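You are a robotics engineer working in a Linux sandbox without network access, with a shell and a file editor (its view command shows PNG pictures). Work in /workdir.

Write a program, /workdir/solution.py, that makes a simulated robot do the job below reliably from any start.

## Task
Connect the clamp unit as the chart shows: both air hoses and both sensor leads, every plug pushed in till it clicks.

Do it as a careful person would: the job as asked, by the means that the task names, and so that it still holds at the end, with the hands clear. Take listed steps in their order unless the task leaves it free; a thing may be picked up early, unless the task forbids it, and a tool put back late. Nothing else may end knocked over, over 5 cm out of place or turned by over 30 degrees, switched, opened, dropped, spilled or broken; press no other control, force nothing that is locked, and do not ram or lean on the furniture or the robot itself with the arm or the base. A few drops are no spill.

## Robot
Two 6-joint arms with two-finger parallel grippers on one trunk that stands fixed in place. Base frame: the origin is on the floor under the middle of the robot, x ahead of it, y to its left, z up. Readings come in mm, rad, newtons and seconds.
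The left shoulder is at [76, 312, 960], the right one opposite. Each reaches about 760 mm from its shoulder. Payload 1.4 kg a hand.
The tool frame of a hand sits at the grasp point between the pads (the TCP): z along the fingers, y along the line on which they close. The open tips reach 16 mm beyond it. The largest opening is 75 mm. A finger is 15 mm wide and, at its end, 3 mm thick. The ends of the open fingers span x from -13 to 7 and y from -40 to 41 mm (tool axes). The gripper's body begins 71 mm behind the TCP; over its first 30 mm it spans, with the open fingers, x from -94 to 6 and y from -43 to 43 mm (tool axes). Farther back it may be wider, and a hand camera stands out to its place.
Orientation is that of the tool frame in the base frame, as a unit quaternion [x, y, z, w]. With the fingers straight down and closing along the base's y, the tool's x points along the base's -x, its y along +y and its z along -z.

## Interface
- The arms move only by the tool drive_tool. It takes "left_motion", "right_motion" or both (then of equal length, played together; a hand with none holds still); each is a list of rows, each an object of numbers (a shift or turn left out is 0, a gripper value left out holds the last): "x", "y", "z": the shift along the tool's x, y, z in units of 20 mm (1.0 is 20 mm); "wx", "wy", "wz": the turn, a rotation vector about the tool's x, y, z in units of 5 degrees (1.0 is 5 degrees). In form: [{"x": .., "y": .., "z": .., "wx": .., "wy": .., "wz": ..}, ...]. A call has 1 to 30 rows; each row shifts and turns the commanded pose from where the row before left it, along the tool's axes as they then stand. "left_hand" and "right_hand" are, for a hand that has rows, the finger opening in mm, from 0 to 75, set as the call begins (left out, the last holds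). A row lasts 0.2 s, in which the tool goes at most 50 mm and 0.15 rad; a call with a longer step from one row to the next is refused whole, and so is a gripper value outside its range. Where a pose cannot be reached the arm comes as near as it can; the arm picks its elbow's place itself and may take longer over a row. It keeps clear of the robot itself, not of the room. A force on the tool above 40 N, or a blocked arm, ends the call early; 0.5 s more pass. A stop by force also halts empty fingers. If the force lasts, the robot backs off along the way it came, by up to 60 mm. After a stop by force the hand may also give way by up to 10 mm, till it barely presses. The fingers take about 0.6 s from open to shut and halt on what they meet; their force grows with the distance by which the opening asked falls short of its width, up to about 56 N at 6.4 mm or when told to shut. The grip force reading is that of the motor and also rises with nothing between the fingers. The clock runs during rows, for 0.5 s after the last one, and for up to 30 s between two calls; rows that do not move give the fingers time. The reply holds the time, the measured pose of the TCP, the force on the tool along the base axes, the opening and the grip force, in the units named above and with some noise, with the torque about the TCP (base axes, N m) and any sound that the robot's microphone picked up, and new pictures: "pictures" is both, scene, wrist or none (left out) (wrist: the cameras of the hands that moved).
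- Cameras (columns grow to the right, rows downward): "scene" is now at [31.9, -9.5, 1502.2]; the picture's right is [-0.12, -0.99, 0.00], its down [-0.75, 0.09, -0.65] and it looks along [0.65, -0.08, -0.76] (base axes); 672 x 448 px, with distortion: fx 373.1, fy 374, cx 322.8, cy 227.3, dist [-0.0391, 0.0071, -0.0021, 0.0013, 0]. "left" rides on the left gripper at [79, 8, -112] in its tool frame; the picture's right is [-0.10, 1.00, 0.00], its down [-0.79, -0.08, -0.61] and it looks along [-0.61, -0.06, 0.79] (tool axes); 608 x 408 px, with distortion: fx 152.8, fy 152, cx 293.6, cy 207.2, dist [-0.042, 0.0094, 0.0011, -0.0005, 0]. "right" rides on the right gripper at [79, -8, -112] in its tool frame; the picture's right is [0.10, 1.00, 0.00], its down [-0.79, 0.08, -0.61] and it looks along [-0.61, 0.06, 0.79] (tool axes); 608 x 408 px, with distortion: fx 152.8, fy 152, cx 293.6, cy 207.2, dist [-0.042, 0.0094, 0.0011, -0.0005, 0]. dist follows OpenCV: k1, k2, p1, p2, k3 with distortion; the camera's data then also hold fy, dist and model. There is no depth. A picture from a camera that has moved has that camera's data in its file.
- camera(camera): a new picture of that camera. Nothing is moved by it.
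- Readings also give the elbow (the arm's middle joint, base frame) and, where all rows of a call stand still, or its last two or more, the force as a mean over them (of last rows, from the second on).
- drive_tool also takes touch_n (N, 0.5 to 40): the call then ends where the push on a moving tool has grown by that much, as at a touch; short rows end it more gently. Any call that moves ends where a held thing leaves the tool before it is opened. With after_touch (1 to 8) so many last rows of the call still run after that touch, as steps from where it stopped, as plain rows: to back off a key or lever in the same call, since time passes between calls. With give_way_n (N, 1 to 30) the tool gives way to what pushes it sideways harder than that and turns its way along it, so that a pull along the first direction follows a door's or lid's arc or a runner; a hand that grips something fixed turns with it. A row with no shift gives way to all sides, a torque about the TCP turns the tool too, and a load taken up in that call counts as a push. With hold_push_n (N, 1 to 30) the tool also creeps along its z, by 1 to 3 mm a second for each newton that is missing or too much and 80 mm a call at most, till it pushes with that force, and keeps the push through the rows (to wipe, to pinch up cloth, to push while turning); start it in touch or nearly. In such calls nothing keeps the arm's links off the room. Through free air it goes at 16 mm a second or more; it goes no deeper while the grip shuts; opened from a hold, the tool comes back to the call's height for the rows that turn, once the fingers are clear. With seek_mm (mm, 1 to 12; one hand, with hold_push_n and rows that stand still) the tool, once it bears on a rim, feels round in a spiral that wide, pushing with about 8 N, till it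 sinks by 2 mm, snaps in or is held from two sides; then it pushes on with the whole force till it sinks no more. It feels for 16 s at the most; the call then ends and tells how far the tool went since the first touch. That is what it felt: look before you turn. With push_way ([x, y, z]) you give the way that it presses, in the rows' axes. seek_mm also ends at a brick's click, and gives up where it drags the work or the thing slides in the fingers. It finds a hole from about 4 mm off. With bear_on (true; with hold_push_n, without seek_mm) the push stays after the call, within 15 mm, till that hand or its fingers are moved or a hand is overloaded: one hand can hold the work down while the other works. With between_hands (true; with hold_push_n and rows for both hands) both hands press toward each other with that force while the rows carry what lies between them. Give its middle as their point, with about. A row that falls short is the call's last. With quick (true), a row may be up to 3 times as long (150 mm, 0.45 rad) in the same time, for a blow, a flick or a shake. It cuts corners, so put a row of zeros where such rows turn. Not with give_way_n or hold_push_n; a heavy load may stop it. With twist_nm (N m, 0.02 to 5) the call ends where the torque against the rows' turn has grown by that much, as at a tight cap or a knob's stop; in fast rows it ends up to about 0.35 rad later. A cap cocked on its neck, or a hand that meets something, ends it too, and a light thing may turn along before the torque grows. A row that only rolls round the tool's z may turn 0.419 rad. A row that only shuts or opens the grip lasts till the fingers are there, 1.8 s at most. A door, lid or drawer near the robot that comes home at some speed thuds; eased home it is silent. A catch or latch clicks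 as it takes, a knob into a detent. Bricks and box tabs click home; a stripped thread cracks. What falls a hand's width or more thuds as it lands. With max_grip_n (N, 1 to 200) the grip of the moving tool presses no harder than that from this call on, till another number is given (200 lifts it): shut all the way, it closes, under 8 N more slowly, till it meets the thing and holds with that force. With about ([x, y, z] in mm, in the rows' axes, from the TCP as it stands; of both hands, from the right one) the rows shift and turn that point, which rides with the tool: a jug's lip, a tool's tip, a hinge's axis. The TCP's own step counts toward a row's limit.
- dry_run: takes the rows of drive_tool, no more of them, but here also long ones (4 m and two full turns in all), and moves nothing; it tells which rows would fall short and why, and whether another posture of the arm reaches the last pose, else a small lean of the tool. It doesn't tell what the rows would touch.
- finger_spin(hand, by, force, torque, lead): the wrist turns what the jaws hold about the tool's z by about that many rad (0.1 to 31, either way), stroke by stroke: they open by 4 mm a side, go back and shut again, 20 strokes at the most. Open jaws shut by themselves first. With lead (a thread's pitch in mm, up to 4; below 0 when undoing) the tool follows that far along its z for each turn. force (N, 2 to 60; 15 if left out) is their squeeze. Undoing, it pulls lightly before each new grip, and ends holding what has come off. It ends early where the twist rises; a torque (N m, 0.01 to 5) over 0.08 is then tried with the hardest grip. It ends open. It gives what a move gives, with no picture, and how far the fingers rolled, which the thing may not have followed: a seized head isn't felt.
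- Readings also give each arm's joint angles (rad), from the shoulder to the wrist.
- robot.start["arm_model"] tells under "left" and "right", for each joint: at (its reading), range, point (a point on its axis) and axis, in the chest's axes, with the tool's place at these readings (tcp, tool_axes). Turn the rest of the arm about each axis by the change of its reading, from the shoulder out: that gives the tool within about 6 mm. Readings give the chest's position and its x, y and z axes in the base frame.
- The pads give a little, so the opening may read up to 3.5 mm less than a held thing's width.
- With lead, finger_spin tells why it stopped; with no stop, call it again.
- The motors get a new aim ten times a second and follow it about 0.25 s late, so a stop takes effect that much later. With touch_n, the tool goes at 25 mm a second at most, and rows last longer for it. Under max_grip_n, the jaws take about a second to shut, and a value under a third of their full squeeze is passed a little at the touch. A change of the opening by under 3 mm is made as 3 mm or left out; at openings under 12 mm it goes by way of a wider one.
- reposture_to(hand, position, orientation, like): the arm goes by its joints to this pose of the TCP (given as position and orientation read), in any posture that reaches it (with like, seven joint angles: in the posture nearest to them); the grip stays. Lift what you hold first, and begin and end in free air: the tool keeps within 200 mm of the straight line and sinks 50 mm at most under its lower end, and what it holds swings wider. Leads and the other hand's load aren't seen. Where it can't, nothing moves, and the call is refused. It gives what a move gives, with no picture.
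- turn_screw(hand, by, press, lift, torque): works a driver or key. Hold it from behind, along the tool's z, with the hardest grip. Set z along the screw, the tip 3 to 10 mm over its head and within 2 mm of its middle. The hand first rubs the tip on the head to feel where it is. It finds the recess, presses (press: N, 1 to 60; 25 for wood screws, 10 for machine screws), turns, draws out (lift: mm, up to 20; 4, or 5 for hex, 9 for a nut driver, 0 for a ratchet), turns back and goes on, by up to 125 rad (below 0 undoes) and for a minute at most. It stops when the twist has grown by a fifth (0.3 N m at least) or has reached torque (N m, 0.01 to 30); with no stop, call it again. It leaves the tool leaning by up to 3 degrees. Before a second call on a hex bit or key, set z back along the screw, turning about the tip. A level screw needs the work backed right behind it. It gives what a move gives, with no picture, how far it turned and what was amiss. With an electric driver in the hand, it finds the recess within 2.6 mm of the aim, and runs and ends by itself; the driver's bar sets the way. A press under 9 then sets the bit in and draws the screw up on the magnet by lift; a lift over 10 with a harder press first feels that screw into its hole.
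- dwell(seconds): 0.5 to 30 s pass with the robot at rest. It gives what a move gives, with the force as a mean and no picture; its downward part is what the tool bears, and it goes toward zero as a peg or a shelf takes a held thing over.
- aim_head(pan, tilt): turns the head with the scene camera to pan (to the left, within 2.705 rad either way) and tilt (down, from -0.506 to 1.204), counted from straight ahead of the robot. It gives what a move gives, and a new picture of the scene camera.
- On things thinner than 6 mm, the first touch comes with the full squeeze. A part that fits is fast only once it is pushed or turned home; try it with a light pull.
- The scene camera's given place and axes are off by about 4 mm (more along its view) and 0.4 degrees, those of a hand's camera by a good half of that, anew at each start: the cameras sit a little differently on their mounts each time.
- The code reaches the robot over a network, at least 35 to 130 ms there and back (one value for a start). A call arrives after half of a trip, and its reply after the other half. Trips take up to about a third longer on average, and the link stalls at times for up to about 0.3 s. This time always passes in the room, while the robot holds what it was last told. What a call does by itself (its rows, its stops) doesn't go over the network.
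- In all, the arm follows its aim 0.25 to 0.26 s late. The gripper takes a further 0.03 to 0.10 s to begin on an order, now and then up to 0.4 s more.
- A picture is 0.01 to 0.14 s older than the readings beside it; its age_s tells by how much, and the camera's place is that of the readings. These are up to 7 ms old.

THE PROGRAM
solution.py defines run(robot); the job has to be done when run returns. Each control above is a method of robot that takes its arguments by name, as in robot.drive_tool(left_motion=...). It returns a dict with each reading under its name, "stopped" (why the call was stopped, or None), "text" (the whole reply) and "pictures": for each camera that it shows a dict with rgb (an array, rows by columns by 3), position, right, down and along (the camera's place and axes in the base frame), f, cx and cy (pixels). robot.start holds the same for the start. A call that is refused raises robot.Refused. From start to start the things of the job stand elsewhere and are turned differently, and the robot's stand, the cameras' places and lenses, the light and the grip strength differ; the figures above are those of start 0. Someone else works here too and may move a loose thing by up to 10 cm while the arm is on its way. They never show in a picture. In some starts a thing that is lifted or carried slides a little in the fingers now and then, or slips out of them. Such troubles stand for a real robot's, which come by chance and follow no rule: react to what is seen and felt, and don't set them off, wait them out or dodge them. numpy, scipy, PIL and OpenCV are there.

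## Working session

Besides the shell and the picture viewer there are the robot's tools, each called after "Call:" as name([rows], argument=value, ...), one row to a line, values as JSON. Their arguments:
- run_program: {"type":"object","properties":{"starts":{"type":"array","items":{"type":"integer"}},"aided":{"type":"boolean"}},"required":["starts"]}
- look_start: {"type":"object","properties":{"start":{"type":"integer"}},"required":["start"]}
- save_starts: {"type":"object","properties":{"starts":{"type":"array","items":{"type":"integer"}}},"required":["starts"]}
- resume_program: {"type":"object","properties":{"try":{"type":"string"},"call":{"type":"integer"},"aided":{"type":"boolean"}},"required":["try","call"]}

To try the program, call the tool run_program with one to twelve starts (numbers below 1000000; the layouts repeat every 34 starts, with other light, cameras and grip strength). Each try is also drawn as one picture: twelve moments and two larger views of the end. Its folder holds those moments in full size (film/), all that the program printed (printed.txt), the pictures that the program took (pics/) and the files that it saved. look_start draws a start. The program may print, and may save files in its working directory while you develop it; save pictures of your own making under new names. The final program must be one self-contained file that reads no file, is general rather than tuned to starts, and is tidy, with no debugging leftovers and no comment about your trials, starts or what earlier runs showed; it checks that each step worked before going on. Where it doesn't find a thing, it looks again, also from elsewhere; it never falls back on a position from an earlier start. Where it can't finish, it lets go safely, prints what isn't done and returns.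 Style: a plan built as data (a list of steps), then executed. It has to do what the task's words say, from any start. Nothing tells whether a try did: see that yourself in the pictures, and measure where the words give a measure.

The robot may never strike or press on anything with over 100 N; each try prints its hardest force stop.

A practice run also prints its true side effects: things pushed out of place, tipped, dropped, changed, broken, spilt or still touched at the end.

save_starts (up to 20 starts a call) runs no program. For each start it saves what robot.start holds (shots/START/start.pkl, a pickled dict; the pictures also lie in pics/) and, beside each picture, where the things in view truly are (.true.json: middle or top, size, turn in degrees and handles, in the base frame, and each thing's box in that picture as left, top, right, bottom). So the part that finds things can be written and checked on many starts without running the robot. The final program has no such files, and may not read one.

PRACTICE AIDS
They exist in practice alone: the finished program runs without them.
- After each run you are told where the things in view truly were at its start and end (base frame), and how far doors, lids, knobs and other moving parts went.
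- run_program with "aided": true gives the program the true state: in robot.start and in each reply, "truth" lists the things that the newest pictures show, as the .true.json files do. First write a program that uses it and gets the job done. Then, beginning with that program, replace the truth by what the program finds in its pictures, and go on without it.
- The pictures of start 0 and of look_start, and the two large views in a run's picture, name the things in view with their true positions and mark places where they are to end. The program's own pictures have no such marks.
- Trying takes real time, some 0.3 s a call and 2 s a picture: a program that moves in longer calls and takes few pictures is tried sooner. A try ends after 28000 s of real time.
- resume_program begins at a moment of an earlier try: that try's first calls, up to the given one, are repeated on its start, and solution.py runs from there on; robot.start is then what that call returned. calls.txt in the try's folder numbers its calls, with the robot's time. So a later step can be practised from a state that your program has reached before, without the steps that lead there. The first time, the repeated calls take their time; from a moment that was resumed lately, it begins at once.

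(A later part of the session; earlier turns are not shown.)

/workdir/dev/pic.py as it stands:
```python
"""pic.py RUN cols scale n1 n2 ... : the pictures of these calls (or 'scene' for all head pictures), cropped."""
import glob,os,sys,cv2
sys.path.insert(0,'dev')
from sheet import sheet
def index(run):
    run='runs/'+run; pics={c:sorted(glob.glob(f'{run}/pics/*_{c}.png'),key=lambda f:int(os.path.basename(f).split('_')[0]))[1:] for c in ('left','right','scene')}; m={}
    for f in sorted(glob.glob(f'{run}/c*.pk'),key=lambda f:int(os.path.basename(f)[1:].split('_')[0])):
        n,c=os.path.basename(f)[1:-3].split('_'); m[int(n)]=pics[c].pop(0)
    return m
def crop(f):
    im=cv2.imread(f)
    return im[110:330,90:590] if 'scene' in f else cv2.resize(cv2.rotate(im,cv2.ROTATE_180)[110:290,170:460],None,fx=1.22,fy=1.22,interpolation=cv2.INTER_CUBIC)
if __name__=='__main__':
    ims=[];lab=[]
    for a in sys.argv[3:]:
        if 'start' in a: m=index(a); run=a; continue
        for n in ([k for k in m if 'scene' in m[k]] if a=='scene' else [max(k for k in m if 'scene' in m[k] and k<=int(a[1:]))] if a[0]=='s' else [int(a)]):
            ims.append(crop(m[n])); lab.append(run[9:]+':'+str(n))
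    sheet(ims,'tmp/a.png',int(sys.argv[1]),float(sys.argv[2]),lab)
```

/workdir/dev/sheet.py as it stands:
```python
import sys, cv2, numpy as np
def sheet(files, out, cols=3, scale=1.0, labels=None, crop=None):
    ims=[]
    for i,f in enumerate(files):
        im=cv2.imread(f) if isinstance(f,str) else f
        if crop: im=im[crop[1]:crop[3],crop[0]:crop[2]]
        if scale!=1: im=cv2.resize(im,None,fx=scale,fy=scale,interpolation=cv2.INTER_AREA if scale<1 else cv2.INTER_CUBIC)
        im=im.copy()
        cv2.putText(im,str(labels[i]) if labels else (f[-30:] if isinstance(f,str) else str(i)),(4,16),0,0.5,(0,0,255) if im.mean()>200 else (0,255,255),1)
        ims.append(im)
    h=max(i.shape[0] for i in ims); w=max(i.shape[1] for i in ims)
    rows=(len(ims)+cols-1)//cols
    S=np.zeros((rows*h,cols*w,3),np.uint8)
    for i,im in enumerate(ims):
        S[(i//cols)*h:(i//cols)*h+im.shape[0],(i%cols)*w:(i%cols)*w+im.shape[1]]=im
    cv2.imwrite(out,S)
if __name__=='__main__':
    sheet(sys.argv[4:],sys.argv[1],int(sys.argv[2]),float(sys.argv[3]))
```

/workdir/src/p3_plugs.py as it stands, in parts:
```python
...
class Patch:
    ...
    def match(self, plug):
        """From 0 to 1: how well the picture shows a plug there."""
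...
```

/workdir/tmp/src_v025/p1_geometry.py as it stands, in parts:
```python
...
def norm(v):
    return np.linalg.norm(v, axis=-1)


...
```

```bash
cd /workdir; cat > dev/held2.py <<'E'
import sys,glob,re,numpy as np
np.set_printoptions(precision=1,suppress=True,linewidth=200)
def nums(s): return np.array([float(x) for x in re.findall(r'-?\d+\.?\d*',s)])
R=[]
for pre in sys.argv[1:]:
  for f in sorted(glob.glob(f'runs/{pre}*/dbg.txt')):
    truth=None; plan=None; hov=None; refit=None;n=0
    for l in open(f):
        s=l.strip()
        if re.match(r'\d+ ',s): n=int(s.split()[0])
        if s.startswith('truth'): truth=nums(s); truth=truth[:len(truth)//5*5].reshape(-1,5)
        elif s.startswith('plan') and 'uncross' not in s:
            a=nums(s[s.index('['):]); plan=(s.split()[1],a[:7]); hov=None
            t=truth[np.argmin(np.linalg.norm(truth[:,:2]-a[:2],axis=1))] if truth is not None and len(truth) else np.zeros(5)
        elif s.startswith('found') and plan and hov is None: hov=nums(s)[:6]
        elif s.startswith('refit'): refit=nums(s)[1]
        elif s.startswith('between'): btw=nums(s)[:5]
        elif s.startswith('true held') and plan:
            h=nums(s); R.append((f[5:17],n,plan[0],plan[1],t,hov,refit,h,btw)); plan=None
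H=np.array([r[7] for r in R]); print(len(R)); 
for i,k in enumerate('xyz'): print(k,np.percentile(H[:,i],[0,2,10,50,90,98,100]))
T=np.array([r[4][4] for r in R]); print('tilt',np.unique(T,return_counts=True))
for r in R:
    if abs(r[7][0]+1)>3.5 or abs(r[7][2])>3 or abs(r[4][4]-90)>4: print(r[0],r[1],r[2],'plan',r[3][[0,1,4,5,6]],'true z/tilt',r[4][[2,4]],'hover',r[5][[2,3,5]] if len(r[5])>5 else None,'refit',r[6],'held',r[7])
E
python3 dev/held2.py 025 026 027 028
```

```text
398
x [-15. -14.  -8.  -1.   6.  10.  12.]
y [-12. -12.  -8.  -1.   4.   5.   8.]
z [-2. -2. -1.  0.  1.  4.  5.]
tilt (array([73., 74., 75., 86., 90., 91.]), array([  1,   5,   5,   2, 384,   1]))
025_start35/ 195 blue plan [-51.3 118.7 -24.7  28.    0. ] true z/tilt [ 7. 90.] hover [7.6 0.3 1. ] refit None held [-5. -0.  1. 90. 91.]
025_start36/ 24 black plan [-91.9 -26.5 -84.   28.    0. ] true z/tilt [ 7. 90.] hover [ 7.2 -1.7  0.9] refit None held [10. -3. -0. 90. 90.]
025_start36/ 55 black plan [-153.9  331.    79.4   28.     0. ] true z/tilt [ 7. 90.] hover [7.4 0.2 0.9] refit None held [ 12.  -3.   1. -89.  91.]
025_start36/ 90 yellow plan [-136.2   83.9   97.8   28.     0. ] true z/tilt [ 7. 90.] hover [ 7.7 -1.1  1. ] refit None held [  5.  -3.  -1. -86.  92.]
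025_start36/ 120 yellow plan [ -93.9 -290.5  -63.2   28.     0. ] true z/tilt [ 7. 90.] hover [ 7.5 -0.8  1. ] refit None held [  5.  -3.   0. -91.  91.]
025_start36/ 168 blue plan [ 78.4 431.3 -84.8  28.    0. ] true z/tilt [ 7. 90.] hover [ 7.6 -0.4  1. ] refit None held [10. -3. -0. 89. 91.]
025_start36/ 200 blue plan [-31.2 157.6   1.5  28.    0. ] true z/tilt [ 7. 90.] hover [7.6 0.1 1. ] refit None held [10. -3.  1. 90. 90.]
025_start36/ 246 green plan [ -19.  -455.2   58.    28.     0. ] true z/tilt [ 7. 90.] hover [7.2 0.2 1. ] refit None held [ 5. -3. -0. 90. 91.]
025_start36/ 277 green plan [-109.8 -254.   -53.4   28.     0. ] true z/tilt [ 7. 90.] hover [ 7.5 -0.3  1. ] refit None held [ 3. -3.  1. 89. 91.]
025_start43/ 89 yellow plan [-83.7 -34.7  86.9  28.    0. ] true z/tilt [ 7. 90.] hover [ 7.7 -1.2  1. ] refit None held [ -5.  -8.   0. -86.  92.]
025_start43/ 200 blue plan [-37.5 130.1 -16.1  28.    0. ] true z/tilt [ 7. 90.] hover [ 7.7 -0.2  1. ] refit None held [-5. -8. -0. 90. 91.]
025_start43/ 287 green plan [-109.  -252.9  -53.    28.     0. ] true z/tilt [ 7. 90.] hover [ 7.4 -0.4  1. ] refit None held [-5. -8.  1. 91. 91.]
025_start46/ 21 black plan [-78.2  74.4 -77.7  28.    0. ] true z/tilt [ 7. 90.] hover [ 6.8 -0.3  0.9] refit None held [ 4.  3. -0. 92. 91.]
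025_start46/ 55 black plan [-136.8  332.5   74.    28.     0. ] true z/tilt [ 7. 90.] hover [ 7.1 -0.5  0.9] refit None held [  4.   2.  -0. -90.  90.]
025_start46/ 87 yellow plan [-61.9 -98.5  82.3  28.    0. ] true z/tilt [ 7. 90.] hover [ 7.4 -0.7  1. ] refit None held [  3.   3.   0. -86.  92.]
025_start46/ 119 yellow plan [ -83.9 -288.2  -62.9   28.     0. ] true z/tilt [ 7. 90.] hover [ 7.6 -0.9  1. ] refit None held [  5.   3.  -0. -90.  90.]
025_start46/ 194 blue plan [-31.7 153.   -1.5  28.    0. ] true z/tilt [ 7. 90.] hover [7.6 0.7 1. ] refit None held [ 3.  3.  1. 90. 90.]
025_start46/ 276 green plan [-129.1 -270.1  -64.7   28.     0. ] true z/tilt [ 7. 90.] hover [ 7.7 -1.   1. ] refit None held [ 3.  3.  0. 89. 91.]
025_start51/ 21 black plan [-143.3   65.9  -98.1   28.     0. ] true z/tilt [ 7. 90.] hover [ 7.  -1.3  0.9] refit None held [10. -1. -1. 91. 91.]
025_start51/ 53 black plan [-109.9  334.    66.7   28.     0. ] true z/tilt [ 7. 90.] hover [ 7.1 -0.8  0.9] refit None held [ 11.  -1.   0. -89.  91.]
025_start51/ 84 yellow plan [-123.3  -58.9   90.8   28.     0. ] true z/tilt [ 7. 90.] hover [ 7.5 -0.7  1. ] refit None held [  8.  -1.  -0. -88.  91.]
025_start51/ 113 yellow plan [-103.5 -288.8  -69.3   28.     0. ] true z/tilt [ 7. 90.] hover [ 7.6 -1.1  1. ] refit None held [  9.  -2.   0. -93.  91.]
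025_start51/ 160 blue plan [ -3.  454.6 -70.6  28.    0. ] true z/tilt [ 7. 90.] hover [7.9 0.  1. ] refit None held [ 9. -2. -0. 90. 90.]
025_start51/ 189 blue plan [-57.  112.6 -29.7  28.    0. ] true z/tilt [ 7. 90.] hover [7.7 0.2 1. ] refit None held [ 8. -2.  0. 89. 91.]
025_start51/ 235 green plan [ -38.5 -434.5   73.7   28.     0. ] true z/tilt [ 7. 90.] hover [ 7.3 -0.3  1. ] refit None held [ 7. -1.  0. 90. 92.]
025_start51/ 265 green plan [-103.8 -254.2  -50.5   28.     0. ] true z/tilt [ 7. 90.] hover [ 7.5 -0.5  1. ] refit None held [ 9. -1.  1. 90. 90.]
025_start53/ 22 black plan [-47.5  60.3 -90.9  28.    0. ] true z/tilt [ 7. 90.] hover [6.4 0.9 0.9] refit None held [ 8.  2. -2. 91. 91.]
025_start53/ 53 black plan [-87.3 327.7  59.6  28.    0. ] true z/tilt [ 7. 90.] hover [ 6.9 -0.7  0.9] refit None held [ 11.   2.  -0. -89.  91.]
025_start53/ 86 yellow plan [-61.1 -65.2  85.4  28.    0. ] true z/tilt [ 7. 90.] hover [7.2 0.2 1. ] refit None held [  5.   2.  -1. -86.  92.]
025_start53/ 115 yellow plan [ -76.4 -286.2  -59.3   28.     0. ] true z/tilt [ 7. 90.] hover [ 7.7 -1.2  1. ] refit None held [  5.   2.  -1. -89.  90.]
025_start53/ 158 blue plan [ 39.8 443.2 -83.   28.    0. ] true z/tilt [ 7. 90.] hover [ 7.6 -0.3  1. ] refit None held [ 6.  1. -0. 89. 92.]
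025_start53/ 188 blue plan [-53.9 115.3 -26.4  28.    0. ] true z/tilt [ 7. 90.] hover [7.7 1.3 1. ] refit None held [ 6.  2. -0. 90. 91.]
025_start53/ 236 green plan [ -99.7 -406.    56.4   28.     0. ] true z/tilt [ 7. 90.] hover [ 7.2 -0.2  1. ] refit None held [ 6.  2. -1. 90. 91.]
025_start53/ 263 green plan [-102.7 -250.5  -49.7   28.     0. ] true z/tilt [ 7. 90.] hover [ 7.5 -0.8  1. ] refit None held [ 4.  2. -0. 91. 90.]
025_start56/ 308 green plan [   8.7 -473.  -148.9   28.    18. ] true z/tilt [ 7. 90.] hover [ 7.9 -1.2  1. ] refit None held [ 3. -6.  0. 90. 91.]
025_start58/ 54 black plan [-99.  328.9  64.9  28.    0. ] true z/tilt [ 7. 90.] hover [ 7.3 -1.1  0.9] refit None held [  3.  -2.  -0. -90.  90.]
025_start58/ 95 yellow plan [-152.9   45.3   91.2   28.     0. ] true z/tilt [ 7. 90.] hover [ 7.7 -1.   1. ] refit None held [ -6.  -2.   3. -87.  91.]
025_start60/ 118 yellow plan [ -94.8 -293.2  -64.9   28.     0. ] true z/tilt [ 7. 90.] hover [ 7.7 -1.   1. ] refit None held [  3.  -1.  -1. -91.  91.]
025_start66/ 156 yellow plan [ -92.2 -292.6  -66.9   28.     0. ] true z/tilt [ 7. 90.] hover [ 7.5 -0.8  1. ] refit None held [  5.   1.  -1. -93.  91.]
025_start66/ 314 green plan [-105.8 -265.8  -54.9   28.     0. ] true z/tilt [ 7. 90.] hover [ 7.3 -0.3  1. ] refit None held [ 5.  1.  1. 90. 91.]
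026_start147 82 yellow plan [-129.8   46.8   87.7   28.     0. ] true z/tilt [ 7. 90.] hover [ 7.6 -0.6  1. ] refit None held [ -5.   1.  -1. -87.  91.]
026_start147 158 blue plan [ 47.4 433.3 -67.   28.    0. ] true z/tilt [ 7. 90.] hover [ 7.8 -0.5  1. ] refit None held [-6.  1. -1. 89. 91.]
026_start147 189 blue plan [-43.7 125.4 -20.3  28.    0. ] true z/tilt [ 7. 90.] hover [7.8 0.2 1. ] refit None held [-5.  1.  1. 90. 91.]
026_start147 267 green plan [-107.3 -258.9  -52.7   28.     0. ] true z/tilt [ 7. 90.] hover [ 7.6 -0.7  1. ] refit None held [-5.  2.  1. 90. 90.]
026_start148 22 black plan [-78.3  74.4 -78.4  28.    0. ] true z/tilt [ 7. 90.] hover [ 6.7 -0.7  0.9] refit None held [-5. -4. -1. 90. 90.]
026_start148 60 black plan [-133.   334.5   73.9   28.     0. ] true z/tilt [ 7. 90.] hover [ 6.9 -0.7  0.9] refit None held [ -5.  -4.  -0. -90.  90.]
026_start148 93 yellow plan [-61.8 -98.3  81.6  28.    0. ] true z/tilt [ 7. 90.] hover [ 7.4 -0.7  1. ] refit None held [ -7.  -3.   0. -86.  92.]
026_start148 124 yellow plan [ -84.5 -288.1  -61.6   28.     0. ] true z/tilt [ 7. 90.] hover [ 7.6 -0.8  1. ] refit None held [ -8.  -3.  -0. -92.  91.]
026_start148 176 blue plan [ 26.9 456.4 -81.6  28.    0. ] true z/tilt [ 7. 90.] hover [ 7.6 -0.2  1. ] refit None held [-6. -3. -1. 90. 91.]
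026_start148 207 blue plan [-30.6 175.3  10.7  35.    0. ] true z/tilt [ 7. 90.] hover [7.6 0.5 1. ] refit None held [-7. -4. -0. 90. 91.]
026_start148 257 green plan [  64.5 -438.7  -53.9   28.     0. ] true z/tilt [ 7. 90.] hover [ 7.7 -1.3  1. ] refit None held [-6. -3. -0. 90. 90.]
026_start148 289 green plan [-124.7 -264.6  -61.2   28.     0. ] true z/tilt [ 7. 90.] hover [ 7.6 -0.9  1. ] refit None held [-9. -3.  0. 90. 91.]
026_start149 27 black plan [-45.9 114.2 -87.   28.    0. ] true z/tilt [ 7. 90.] hover [ 7.1 -0.6  0.9] refit None held [ 5.  5. -0. 92. 91.]
026_start149 57 black plan [-78.  329.2  58.3  28.    0. ] true z/tilt [ 7. 90.] hover [ 7.1 -0.7  0.9] refit None held [  5.   4.  -0. -91.  89.]
026_start149 169 blue plan [  1.4 432.5 -82.3  28.    0. ] true z/tilt [ 7. 90.] hover [ 7.6 -0.1  1. ] refit None held [ 3.  5. -1. 89. 91.]
026_start151 57 black plan [-145.9  334.6   77.2   28.     0. ] true z/tilt [ 7. 90.] hover [ 7.1 -1.2  1. ] refit None held [  6.  -9.  -1. -90.  90.]
026_start151 159 black plan [-159.4  332.5   81.4   28.     0. ] true z/tilt [ 7. 90.] hover [ 7.1 -1.2  1. ] refit None held [  3.  -8.  -1. -89.  91.]
026_start151 267 blue plan [ -2.5 433.3 -73.2  28.    0. ] true z/tilt [ 7. 90.] hover [7.6 0.6 1. ] refit None held [ 3. -8. -2. 89. 90.]
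026_start152 25 black plan [-70.4  -3.  -77.7  28.    0. ] true z/tilt [ 7. 90.] hover [ 6.7 -0.7  0.9] refit None held [11.  4. -1. 90. 90.]
026_start152 147 black plan [-163.1  331.8   82.    28.    -9. ] true z/tilt [ 7. 90.] hover [ 7.1 -1.3  0.9] refit None held [  9.   4.  -1. -91.  89.]
026_start152 175 yellow plan [-130.2   32.6   85.7   28.     0. ] true z/tilt [ 7. 90.] hover [ 7.4 -0.4  1. ] refit None held [  3.   4.   1. -86.  91.]
026_start152 204 yellow plan [-140.7 -286.8  -73.9   28.     0. ] true z/tilt [ 7. 90.] hover [ 7.7 -1.3  1. ] refit None held [ 3.  5.  0. 93. 91.]
026_start152 246 blue plan [ -2.3 455.  -86.8  28.    0. ] true z/tilt [ 7. 90.] hover [7.7 0.5 1. ] refit None held [ 5.  4. -0. 90. 91.]
026_start152 277 blue plan [-31.9 164.6   3.6  28.    0. ] true z/tilt [ 7. 90.] hover [7.8 0.  1. ] refit None held [ 4.  4.  0. 90. 90.]
026_start154 22 black plan [-77.8 487.5  94.9  28.    0. ] true z/tilt [ 7. 90.] hover [ 7.2 -0.9  0.9] refit None held [  3.  -4.  -1. -90.  90.]
026_start156 58 black plan [-128.1  330.4   71.5   28.     0. ] true z/tilt [ 7. 90.] hover [7.  0.1 0.9] refit None held [  7.  -5.  -1. -92.  89.]
026_start156 186 blue plan [ 19.6 444.7 -80.7  28.    0. ] true z/tilt [ 7. 90.] hover [ 8.  -0.7  1. ] refit None held [ 6. -4. -2. 90. 90.]
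026_start158 22 black plan [-140.7    6.3  -89.5   28.     0. ] true z/tilt [ 7. 90.] hover [ 7.  -0.3  0.9] refit None held [-14. -12.  -0.  92.  91.]
026_start158 53 black plan [-148.2  333.5   77.9   28.     0. ] true z/tilt [ 7. 90.] hover [ 7.4 -0.8  0.9] refit None held [-13. -12.   1. -90.  90.]
026_start158 82 yellow plan [-45.3  30.5  73.1  35.    0. ] true z/tilt [ 7. 90.] hover [ 7.5 -0.5  1. ] refit None held [ -14.  -12.   -2. -107.   83.]
026_start158 180 yellow plan [-44.6 -10.5   8.1  28.    0. ] true z/tilt [ 7. 90.] hover [ 7.5 -0.8  1. ] refit None held [-13. -11.  -0. -88.  90.]
026_start158 212 yellow plan [-132.9 -280.1  -70.5   28.     0. ] true z/tilt [ 7. 90.] hover [ 7.7 -1.2  1. ] refit None held [-14. -12.  -0.  91.  90.]
026_start158 283 blue plan [ -4.4 441.3 -82.7  28.    0. ] true z/tilt [ 7. 90.] hover [7.7 0.1 1. ] refit None held [-13. -12.   0.  90.  91.]
026_start158 314 blue plan [-57.3 112.9 -28.3  28.    0. ] true z/tilt [ 7. 90.] hover [ 7.7 -0.   1. ] refit None held [-14. -12.   1.  90.  91.]
026_start158 348 green plan [  10.9 -471.6 -137.4   28.     9. ] true z/tilt [ 7. 90.] hover [ 7.7 -0.9  1. ] refit None held [ -9. -11.  -1.  89.  91.]
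026_start158 375 green plan [-127.4 -246.6  -62.5   28.     0. ] true z/tilt [ 7. 90.] hover [ 7.5 -0.8  1. ] refit None held [-15. -11.   1.  90.  90.]
026_start159 22 black plan [-49.8  94.4 -74.1  28.    0. ] true z/tilt [ 7. 90.] hover [ 6.8 -0.8  0.9] refit None held [10.  5. -0. 92. 91.]
026_start159 53 black plan [-125.5  333.    71.3   28.     0. ] true z/tilt [ 7. 90.] hover [ 7.2 -0.5  0.9] refit None held [ 11.   5.  -0. -90.  90.]
026_start159 88 yellow plan [ -86.2 -445.6  -97.2   28.     0. ] true z/tilt [ 7. 90.] hover [ 8.  -2.3  1. ] refit None held [ 8.  4.  1. 99. 94.]
026_start159 153 blue plan [ -2.3 441.3 -89.5  28.    0. ] true z/tilt [ 7. 90.] hover [7.6 0.5 1. ] refit None held [10.  5. -0. 89. 91.]
026_start159 186 blue plan [-36.8 133.8 -14.   28.    0. ] true z/tilt [ 7. 90.] hover [ 7.7 -0.2  1. ] refit None held [ 9.  5.  0. 90. 90.]
026_start159 237 green plan [ -82.  -449.6   46.3   28.     0. ] true z/tilt [ 7. 90.] hover [ 7.5 -0.6  1. ] refit None held [ 8.  5.  1. 90. 91.]
026_start159 267 green plan [-110.6 -259.5  -55.1   28.     0. ] true z/tilt [ 7. 90.] hover [ 7.5 -0.4  1. ] refit None held [ 9.  4.  1. 90. 91.]
026_start159 326 yellow plan [-52.   53.1  60.9  28.  -27. ] true z/tilt [ 7. 91.] hover [7.4 2.3 0.9] refit None held [  7.   5.  -0. -89.  90.]
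026_start160 28 black plan [-46.8  -9.2 -88.1  28.    0. ] true z/tilt [ 7. 90.] hover [ 6.8 -0.8  0.9] refit None held [ 5. -2. -1. 89. 90.]
026_start166 294 blue plan [-31.1 168.1   6.1  28.    0. ] true z/tilt [ 7. 90.] hover [ 7.6 -0.   1. ] refit None held [-5. -0.  1. 90. 91.]
026_start166 335 green plan [ 123.6 -458.6  -58.    28.     0. ] true z/tilt [ 7. 90.] hover [ 7.4 -0.3  1. ] refit None held [-5. -1. -0. 89. 90.]
026_start166 364 green plan [-110.2 -261.3  -37.4   28.     0. ] true z/tilt [ 8. 86.] hover [ 7.3 -0.2  1. ] refit None held [-6. -0.  1. 89. 86.]
026_start167 84 yellow plan [-145.2  -22.1   98.1   28.     0. ] true z/tilt [ 7. 90.] hover [ 7.5 -1.2  1. ] refit None held [ -6.  -5.  -0. -88.  91.]
026_start167 113 yellow plan [ -91.2 -287.1  -61.7   28.     0. ] true z/tilt [ 7. 90.] hover [ 7.6 -0.8  1. ] refit None held [ -6.  -5.  -0. -92.  91.]
026_start167 189 blue plan [-59.1 111.  -29.8  28.    0. ] true z/tilt [ 7. 90.] hover [7.6 1.1 1. ] refit None held [-5. -6. -0. 90. 91.]
026_start167 248 green plan [ -57.9 -469.    53.2   28.     0. ] true z/tilt [ 7. 90.] hover [ 7.5 -0.6  1. ] refit None held [-6. -6. -0. 90. 91.]
026_start167 278 green plan [-107.5 -270.1  -56.3   28.     0. ] true z/tilt [ 7. 90.] hover [ 7.5 -0.7  1. ] refit None held [-8. -6.  1. 89. 91.]
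027_start158 21 black plan [-140.8    6.4  -90.1   28.     0. ] true z/tilt [ 7. 90.] hover [ 7. -1.  1.] refit None held [-12. -11.   0.  90.  90.]
027_start158 56 black plan [-143.7  332.7   75.8   28.     0. ] true z/tilt [ 7. 90.] hover [ 7.6 -0.3  0.9] refit None held [-13. -12.   1. -89.  90.]
027_start158 88 yellow plan [-45.4  30.1  72.6  35.    0. ] true z/tilt [ 7. 90.] hover [ 7.3 -0.   1. ] refit None held [ -14.  -12.   -2. -100.   86.]
027_start158 141 yellow plan [-133.1 -282.1  -69.9   28.     0. ] true z/tilt [ 7. 90.] hover [ 7.6 -1.1  1. ] refit None held [-14. -11.   1. -91.  90.]
027_start158 186 blue plan [  4.9 447.8 -80.   28.    0. ] true z/tilt [ 7. 90.] hover [ 7.7 -0.5  1. ] refit None held [-13. -12.   0.  90.  90.]
027_start158 218 blue plan [-31.5 174.1  10.9  28.    0. ] true z/tilt [ 7. 90.] hover [7.6 0.  1. ] refit None held [-15. -12.   1.  90.  90.]
027_start158 251 green plan [   8.7 -471.3 -144.3   28.    18. ] true z/tilt [ 7. 90.] hover [ 7.7 -0.7  1. ] refit None held [ -7. -12.   0.  89.  91.]
027_start158 286 green plan [-120.1 -250.8  -60.3   28.     0. ] true z/tilt [ 7. 90.] hover [ 7.4 -0.4  1. ] refit None held [-14. -11.   1.  90.  91.]
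027_start159 21 black plan [-49.8  94.4 -74.1  28.    0. ] true z/tilt [ 7. 90.] hover [ 6.7 -0.5  0.9] refit None held [10.  4. -0. 92. 91.]
027_start159 54 black plan [-129.8  331.5   71.9   28.     0. ] true z/tilt [ 7. 90.] hover [ 7.2 -1.1  0.9] refit None held [ 11.   4.   0. -90.  90.]
027_start159 89 yellow plan [-41.6 -76.5  83.2  42.   -9. ] true z/tilt [ 7. 90.] hover [ 7.5 -0.1  1. ] refit None held [ 10.   4.  -1. -88.  91.]
027_start159 143 yellow plan [ -81.4 -290.6  -62.7   28.     0. ] true z/tilt [ 7. 90.] hover [ 7.5 -0.7  1. ] refit None held [ 10.   4.  -0. -93.  91.]
027_start159 188 blue plan [ -1.4 439.7 -89.3  28.    0. ] true z/tilt [ 7. 90.] hover [ 7.7 -0.5  1. ] refit None held [ 8.  5.  0. 90. 91.]
027_start159 222 blue plan [-36.7 135.3 -14.1  28.    0. ] true z/tilt [ 7. 90.] hover [ 7.7 -0.2  1. ] refit None held [ 9.  4.  1. 90. 90.]
027_start159 268 green plan [ -80.5 -443.3   54.2   28.     0. ] true z/tilt [ 7. 90.] hover [ 7.4 -0.5  1. ] refit None held [ 9.  5.  0. 90. 91.]
027_start159 299 green plan [-111.3 -263.3  -55.9   28.     0. ] true z/tilt [ 7. 90.] hover [ 7.6 -0.8  1. ] refit None held [ 8.  4.  1. 90. 90.]
027_start170 28 black plan [-136.   -60.2 -102.4   28.     0. ] true z/tilt [ 7. 90.] hover [ 6.6 -0.3  0.9] refit None held [ 4.  2. -1. 91. 91.]
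027_start171 95 yellow plan [-48.6  11.6  80.6  28.    0. ] true z/tilt [ 7. 90.] hover [ 7.5 -0.8  1. ] refit None held [-10.  -2.   0. -87.  91.]
027_start171 125 yellow plan [ -99.3 -287.7  -64.8   28.     0. ] true z/tilt [ 7. 90.] hover [ 7.7 -1.1  1. ] refit None held [ -6.  -1.  -0. -91.  90.]
027_start171 168 blue plan [ 23.  443.1 -81.7  28.    0. ] true z/tilt [ 7. 90.] hover [ 7.7 -0.4  1. ] refit None held [-6. -2. -1. 89. 91.]
027_start171 206 blue plan [-30.9 177.2  12.3  42.    0. ] true z/tilt [ 7. 90.] hover [7.4 0.4 1. ] refit None held [-8. -1. -0. 89. 90.]
027_start171 260 green plan [  19.  -442.    61.1   28.     0. ] true z/tilt [ 7. 90.] hover [ 7.4 -0.5  1. ] refit None held [-6. -2.  0. 89. 91.]
027_start171 292 green plan [-110.  -253.1  -53.    28.     0. ] true z/tilt [ 7. 90.] hover [ 7.5 -0.7  1. ] refit None held [-6. -2.  2. 90. 90.]
027_start172 164 blue plan [ 81.6 432.7 -83.9  28.    0. ] true z/tilt [ 7. 90.] hover [7.7 0.1 1. ] refit None held [ 4.  0. -0. 90. 90.]
027_start173 22 black plan [-44.8  18.1 -79.2  35.    0. ] true z/tilt [ 7. 90.] hover [ 6.9 -0.8  0.9] refit None held [ 5.  0. -0. 92. 91.]
027_start173 58 black plan [-116.3  335.4   69.4   28.     0. ] true z/tilt [ 7. 90.] hover [ 7.7 -1.   0.9] refit None held [  5.   0.   0. -90.  90.]
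027_start173 95 yellow plan [-71.5 -69.2  88.9  28.    0. ] true z/tilt [ 7. 90.] hover [ 7.5 -0.2  1. ] refit None held [  4.   0.   0. -87.  91.]
027_start173 128 yellow plan [ -70.9 -285.1  -60.5   28.     0. ] true z/tilt [ 7. 90.] hover [ 7.6 -1.   1. ] refit None held [  3.  -0.   1. -92.  91.]
027_start173 175 blue plan [ -0.5 429.3 -62.6  28.    0. ] true z/tilt [ 7. 90.] hover [ 7.7 -0.8  1. ] refit None held [ 4. -1. -0. 89. 91.]
027_start173 206 blue plan [-31.4 154.7  -1.5  28.    0. ] true z/tilt [ 7. 90.] hover [7.5 0.4 1. ] refit None held [ 4.  0.  1. 90. 90.]
027_start175 119 yellow plan [-124.3 -289.7  -70.2   28.     0. ] true z/tilt [ 7. 90.] hover [ 7.6 -1.1  1. ] refit None held [ 3.  3. -1. 91. 90.]
027_start176 131 black plan [-157.7  330.3   77.7   28.     0. ] true z/tilt [ 7. 90.] hover [ 7.  -0.8  0.9] refit None held [ -9.   1.   4. -90.  91.]
027_start176 237 blue plan [ 20.1 441.1 -89.5  28.    0. ] true z/tilt [ 7. 90.] hover [7.5 0.9 1. ] refit None held [-5.  2. -1. 90. 91.]
027_start176 273 blue plan [-30.6 146.4  -5.3  28.    0. ] true z/tilt [ 7. 90.] hover [7.6 1.2 1. ] refit None held [-7.  1. -0. 90. 91.]
027_start176 329 green plan [ -75.  -438.6   52.4   28.     0. ] true z/tilt [ 7. 90.] hover [ 7.4 -0.8  1. ] refit None held [-7.  2. -0. 90. 91.]
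027_start176 359 green plan [-107.9 -256.2  -53.3   28.     0. ] true z/tilt [ 7. 90.] hover [ 7.5 -0.7  1. ] refit None held [-7.  2.  0. 90. 91.]
027_start177 21 black plan [-132.7   70.5  -90.4   28.     0. ] true z/tilt [ 7. 90.] hover [ 6.8 -0.6  0.9] refit None held [ 4. -8. -1. 93. 91.]
027_start177 53 black plan [-127.   333.3   72.    28.     0. ] true z/tilt [ 7. 90.] hover [7.1 0.1 0.9] refit None held [  4.  -7.  -1. -90.  90.]
027_start177 159 blue plan [ 21.8 435.9 -72.7  28.    0. ] true z/tilt [ 7. 90.] hover [7.6 0.7 1. ] refit None held [ 4. -7.  0. 90. 90.]
027_start177 222 blue plan [-30.5 184.6  16.8  35.   27. ] true z/tilt [ 7. 90.] hover [ 7.4 -0.1  1. ] refit None held [ 4. -7.  0. 90. 91.]
027_start177 297 green plan [-112.8 -261.5  -56.1   28.     0. ] true z/tilt [ 7. 90.] hover [ 7.6 -0.9  1. ] refit None held [ 3. -7.  2. 90. 91.]
027_start178 280 green plan [-109.9 -256.5  -53.7   28.     0. ] true z/tilt [ 7. 90.] hover [ 7.6 -0.9  1. ] refit None held [-5. -5.  1. 91. 90.]
028_start152 27 black plan [-70.3  -3.3 -77.7  28.    0. ] true z/tilt [ 7. 90.] hover [ 6.7 -0.7  0.9] refit 0.93 held [11.  5. -1. 93. 91.]
028_start152 63 black plan [-153.7  332.6   79.5   28.    -9. ] true z/tilt [ 7. 90.] hover [ 7.1 -1.   1. ] refit 0.95 held [  9.   4.  -1. -90.  89.]
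028_start152 97 yellow plan [-130.4   32.6   86.6   28.     0. ] true z/tilt [ 7. 90.] hover [ 7.5 -0.7  1. ] refit 0.96 held [  3.   5.   0. -87.  91.]
028_start152 129 yellow plan [-140.5 -284.   -72.4   28.     0. ] true z/tilt [ 7. 90.] hover [ 7.8 -1.3  1. ] refit 0.96 held [ 3.  4.  0. 91. 90.]
028_start152 176 blue plan [ -4.9 452.2 -87.1  28.    0. ] true z/tilt [ 7. 90.] hover [7.6 1.2 1. ] refit 0.94 held [ 5.  5. -1. 90. 91.]
028_start152 211 blue plan [-31.9 175.3  10.3  35.    0. ] true z/tilt [ 7. 90.] hover [7.6 0.1 1. ] refit 0.93 held [ 4.  5. -0. 90. 90.]
028_start152 256 green plan [-122.3 -435.9   46.7   28.     0. ] true z/tilt [ 7. 90.] hover [ 7.4 -0.4  1. ] refit 0.94 held [ 3.  5.  0. 90. 90.]
028_start176 27 black plan [-40.   84.7 -85.9  35.    9. ] true z/tilt [ 7. 90.] hover [6.7 1.4 1. ] refit 0.95 held [ 5.  1. -2. 88. 90.]
028_start176 98 black plan [-33.1  48.3 -52.6  42.    0. ] true z/tilt [ 7. 90.] hover [6.4 1.9 1. ] refit 0.93 held [ 8.  2. -2. 93. 91.]
028_start176 219 yellow plan [-104.9  -53.    87.7   28.     0. ] true z/tilt [ 7. 90.] hover [ 7.5 -0.6  1. ] refit 0.96 held [ -6.   2.   0. -88.  91.]
028_start176 250 yellow plan [-100.5 -293.3  -71.    28.     0. ] true z/tilt [ 7. 90.] hover [ 7.7 -1.2  1. ] refit 0.96 held [ -6.   3.   0. -91.  90.]
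028_start176 333 blue plan [-29.9 181.8  14.1  42.    0. ] true z/tilt [ 7. 90.] hover [7.6 1.  1. ] refit 0.34 held [-5.  1. -2. 90. 91.]
028_start176 386 green plan [ -81.7 -437.9   54.7   28.     0. ] true z/tilt [ 7. 90.] hover [ 7.3 -0.2  1. ] refit 0.95 held [-6.  2. -0. 90. 91.]
028_start176 418 green plan [-113.  -256.   -55.2   28.     0. ] true z/tilt [ 7. 90.] hover [ 7.6 -0.7  1. ] refit 0.96 held [-9.  2.  1. 90. 90.]
028_start177 21 black plan [-132.8   70.4  -90.3   28.     0. ] true z/tilt [ 7. 90.] hover [ 6.9 -0.8  0.9] refit 0.94 held [ 5. -7. -1. 93. 91.]
028_start177 55 black plan [-127.3  334.    72.5   28.     0. ] true z/tilt [ 7. 90.] hover [ 7.  -0.5  0.9] refit 0.95 held [  3.  -8.  -0. -91.  90.]
028_start177 87 yellow plan [-81.7 -42.2  80.9  28.    0. ] true z/tilt [ 7. 90.] hover [ 7.6 -0.7  1. ] refit 0.97 held [  4.  -7.   1. -88.  91.]
028_start177 117 yellow plan [-116.3 -287.1  -71.1   28.     0. ] true z/tilt [ 7. 90.] hover [ 7.6 -1.   1. ] refit 0.96 held [  4.  -7.   1. -91.  91.]
028_start177 171 blue plan [ 18.5 438.8 -71.8  28.    0. ] true z/tilt [ 7. 90.] hover [ 7.8 -0.2  1. ] refit 0.95 held [ 4. -7. -1. 90. 91.]
028_start177 201 blue plan [-31.3 160.6   2.3  28.    0. ] true z/tilt [ 7. 90.] hover [7.5 1.  1. ] refit 0.95 held [ 3. -7.  0. 90. 90.]
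028_start177 285 green plan [-103.8 -260.2  -52.3   28.     0. ] true z/tilt [ 7. 90.] hover [ 7.6 -0.7  1. ] refit 0.96 held [ 4. -7.  1. 90. 90.]
028_start180 89 yellow plan [-130.1  -38.    92.8   28.     0. ] true z/tilt [ 7. 90.] hover [ 7.4 -0.7  1. ] refit 0.96 held [ -5.   1.   1. -87.  91.]
028_start180 208 blue plan [-30.9 172.1   8.8  28.    0. ] true z/tilt [ 7. 90.] hover [7.6 0.7 1. ] refit 0.96 held [-6. -0. -0. 90. 90.]
028_start181 218 blue plan [-54.5 229.4   9.3  28.   18. ] true z/tilt [11. 75.] hover [7.  7.7 1. ] refit 0.19 held [-10.  -0.   4.  89.  83.]
028_start181 254 blue plan [-54.6 223.3  -1.8  28.    0. ] true z/tilt [11. 74.] hover [6.9 8.2 1. ] refit 0.12 held [-12.  -1.   4.  90.  82.]
028_start181 288 blue plan [-55.3 224.4   2.2  28.    0. ] true z/tilt [11. 74.] hover [7.  7.8 1. ] refit 0.12 held [-12.  -0.   5.  89.  82.]
028_start181 320 blue plan [-54.3 225.4   2.1  28.    0. ] true z/tilt [12. 73.] hover [6.8 8.7 1. ] refit 0.12 held [-13.  -0.   5.  88.  81.]
028_start181 487 blue plan [-56.5 225.2   0.4  28.    0. ] true z/tilt [11. 75.] hover [7.  7.8 1. ] refit 0.12 held [-12.  -0.   3.  90.  82.]
028_start181 523 blue plan [-56.6 223.2  -0.6  28.    0. ] true z/tilt [11. 75.] hover [6.9 7.9 1. ] refit 0.12 held [-10.  -0.   4.  90.  82.]
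028_start181 556 blue plan [-51.3 226.3   3.9  28.   -9. ] true z/tilt [11. 74.] hover [7.  8.1 1. ] refit 0.12 held [-12.  -0.   5.  89.  81.]
028_start181 590 blue plan [-55.6 224.4   2.6  28.    0. ] true z/tilt [11. 74.] hover [6.9 7.7 1. ] refit 0.13 held [-12.  -1.   4.  89.  82.]
028_start181 626 blue plan [-52.6 223.5  -0.7  28.    0. ] true z/tilt [11. 75.] hover [7.  7.4 1. ] refit 0.15 held [-12.  -1.   3.  90.  82.]
028_start181 660 blue plan [-55.8 225.4   2.8  28.    0. ] true z/tilt [11. 74.] hover [6.9 7.9 1. ] refit 0.13 held [-10.  -1.   4.  89.  83.]
028_start181 693 blue plan [-52.6 224.1  -0.9  28.    0. ] true z/tilt [11. 75.] hover [7.  7.4 1. ] refit 0.15 held [-11.  -0.   4.  89.  82.]
028_start182 54 black plan [-137.3  330.    74.7   28.     0. ] true z/tilt [ 7. 90.] hover [ 7.  -0.5  0.9] refit 0.96 held [  3.  -6.   1. -90.  90.]
028_start184 89 yellow plan [-134.6   39.9   88.7   28.     0. ] true z/tilt [ 7. 90.] hover [ 7.7 -1.1  1. ] refit 0.96 held [ -9.  -2.   0. -89.  91.]
028_start184 120 yellow plan [-135.7 -283.2  -75.4   28.     0. ] true z/tilt [ 7. 90.] hover [ 7.7 -1.3  1. ] refit 0.96 held [-9. -3. -0. 91. 90.]
028_start184 202 blue plan [-31.1 160.7   1.8  28.    0. ] true z/tilt [ 7. 90.] hover [7.6 0.5 1. ] refit 0.96 held [-5. -4.  1. 90. 90.]
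028_start184 255 green plan [-115.7 -399.    77.7   28.     0. ] true z/tilt [ 7. 90.] hover [ 7.2 -0.2  1. ] refit 0.94 held [-8. -3. -0. 90. 91.]
028_start184 286 green plan [-114.7 -241.9  -49.6   28.     0. ] true z/tilt [ 7. 90.] hover [ 7.4 -0.4  1. ] refit 0.96 held [-8. -3.  0. 90. 91.]
028_start185 30 black plan [-151.   -33.3  -93.8   28.     0. ] true z/tilt [ 7. 90.] hover [ 6.7 -0.7  0.9] refit 0.94 held [ 3. -5. -1. 90. 90.]
028_start186 22 black plan [-70.9  -2.9 -77.4  28.    0. ] true z/tilt [ 7. 90.] hover [ 6.6 -0.7  0.9] refit 0.94 held [-5.  0. -1. 90. 90.]
028_start186 92 yellow plan [-130.9   32.5   85.7   28.     0. ] true z/tilt [ 7. 90.] hover [ 7.5 -0.4  1. ] refit 0.96 held [ -7.   0.   1. -88.  91.]
028_start186 124 yellow plan [-138.6 -282.7  -72.3   28.     0. ] true z/tilt [ 7. 90.] hover [ 7.6 -1.1  1. ] refit 0.96 held [-9.  1.  1. 91. 90.]
028_start186 171 blue plan [  -0.8  425.6 -104.7   28.     9. ] true z/tilt [ 7. 90.] hover [7.7 0.4 1. ] refit 0.95 held [-5.  0. -1. 89. 91.]
028_start186 203 blue plan [-30.8 161.9   1.8  28.    0. ] true z/tilt [ 7. 90.] hover [7.6 0.3 1. ] refit 0.94 held [-7. -1. -1. 91. 90.]
028_start186 249 green plan [-114.5 -440.    46.9   28.     0. ] true z/tilt [ 7. 90.] hover [ 7.3 -0.2  1. ] refit 0.94 held [-8.  0.  1. 90. 90.]
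028_start186 279 green plan [-115.4 -252.3  -54.5   28.     0. ] true z/tilt [ 7. 90.] hover [ 7.5 -0.5  1. ] refit 0.96 held [-10.  -0.   2.  90.  91.]
028_start187 22 black plan [-142.7   66.6  -98.9   28.     0. ] true z/tilt [ 7. 90.] hover [ 7.3 -1.6  0.9] refit 0.93 held [ 5.  3. -1. 90. 90.]
028_start187 56 black plan [-108.7  335.1   68.9   28.     0. ] true z/tilt [ 7. 90.] hover [ 6.9 -0.3  0.9] refit 0.95 held [  4.   4.  -0. -90.  90.]
028_start187 177 blue plan [-20.2 431.8 -63.5  28.    0. ] true z/tilt [ 7. 90.] hover [ 8.2 -1.1  1. ] refit 0.96 held [ 3.  4. -0. 89. 90.]
028_start188 22 black plan [-39.2 120.2 -83.4  42.   18. ] true z/tilt [ 7. 90.] hover [ 7.3 -0.5  1. ] refit 0.95 held [ 8. -1. -1. 91. 91.]
028_start188 136 black plan [-59.5 -22.1 -85.4  28.    0. ] true z/tilt [ 7. 90.] hover [ 6.4 -0.3  0.9] refit 0.94 held [ 9. -1. -1. 92. 91.]
028_start188 174 black plan [-131.   333.7   71.7   28.     0. ] true z/tilt [ 7. 90.] hover [ 7.2 -0.7  0.9] refit 0.95 held [ -3.  -1.   4. -91.  89.]
```

```bash
cd /workdir; python3 dev/pic.py 3 1.6 028_start181 s201 202 205 209 213 214 218 246 249
```

```text
(no output)
```

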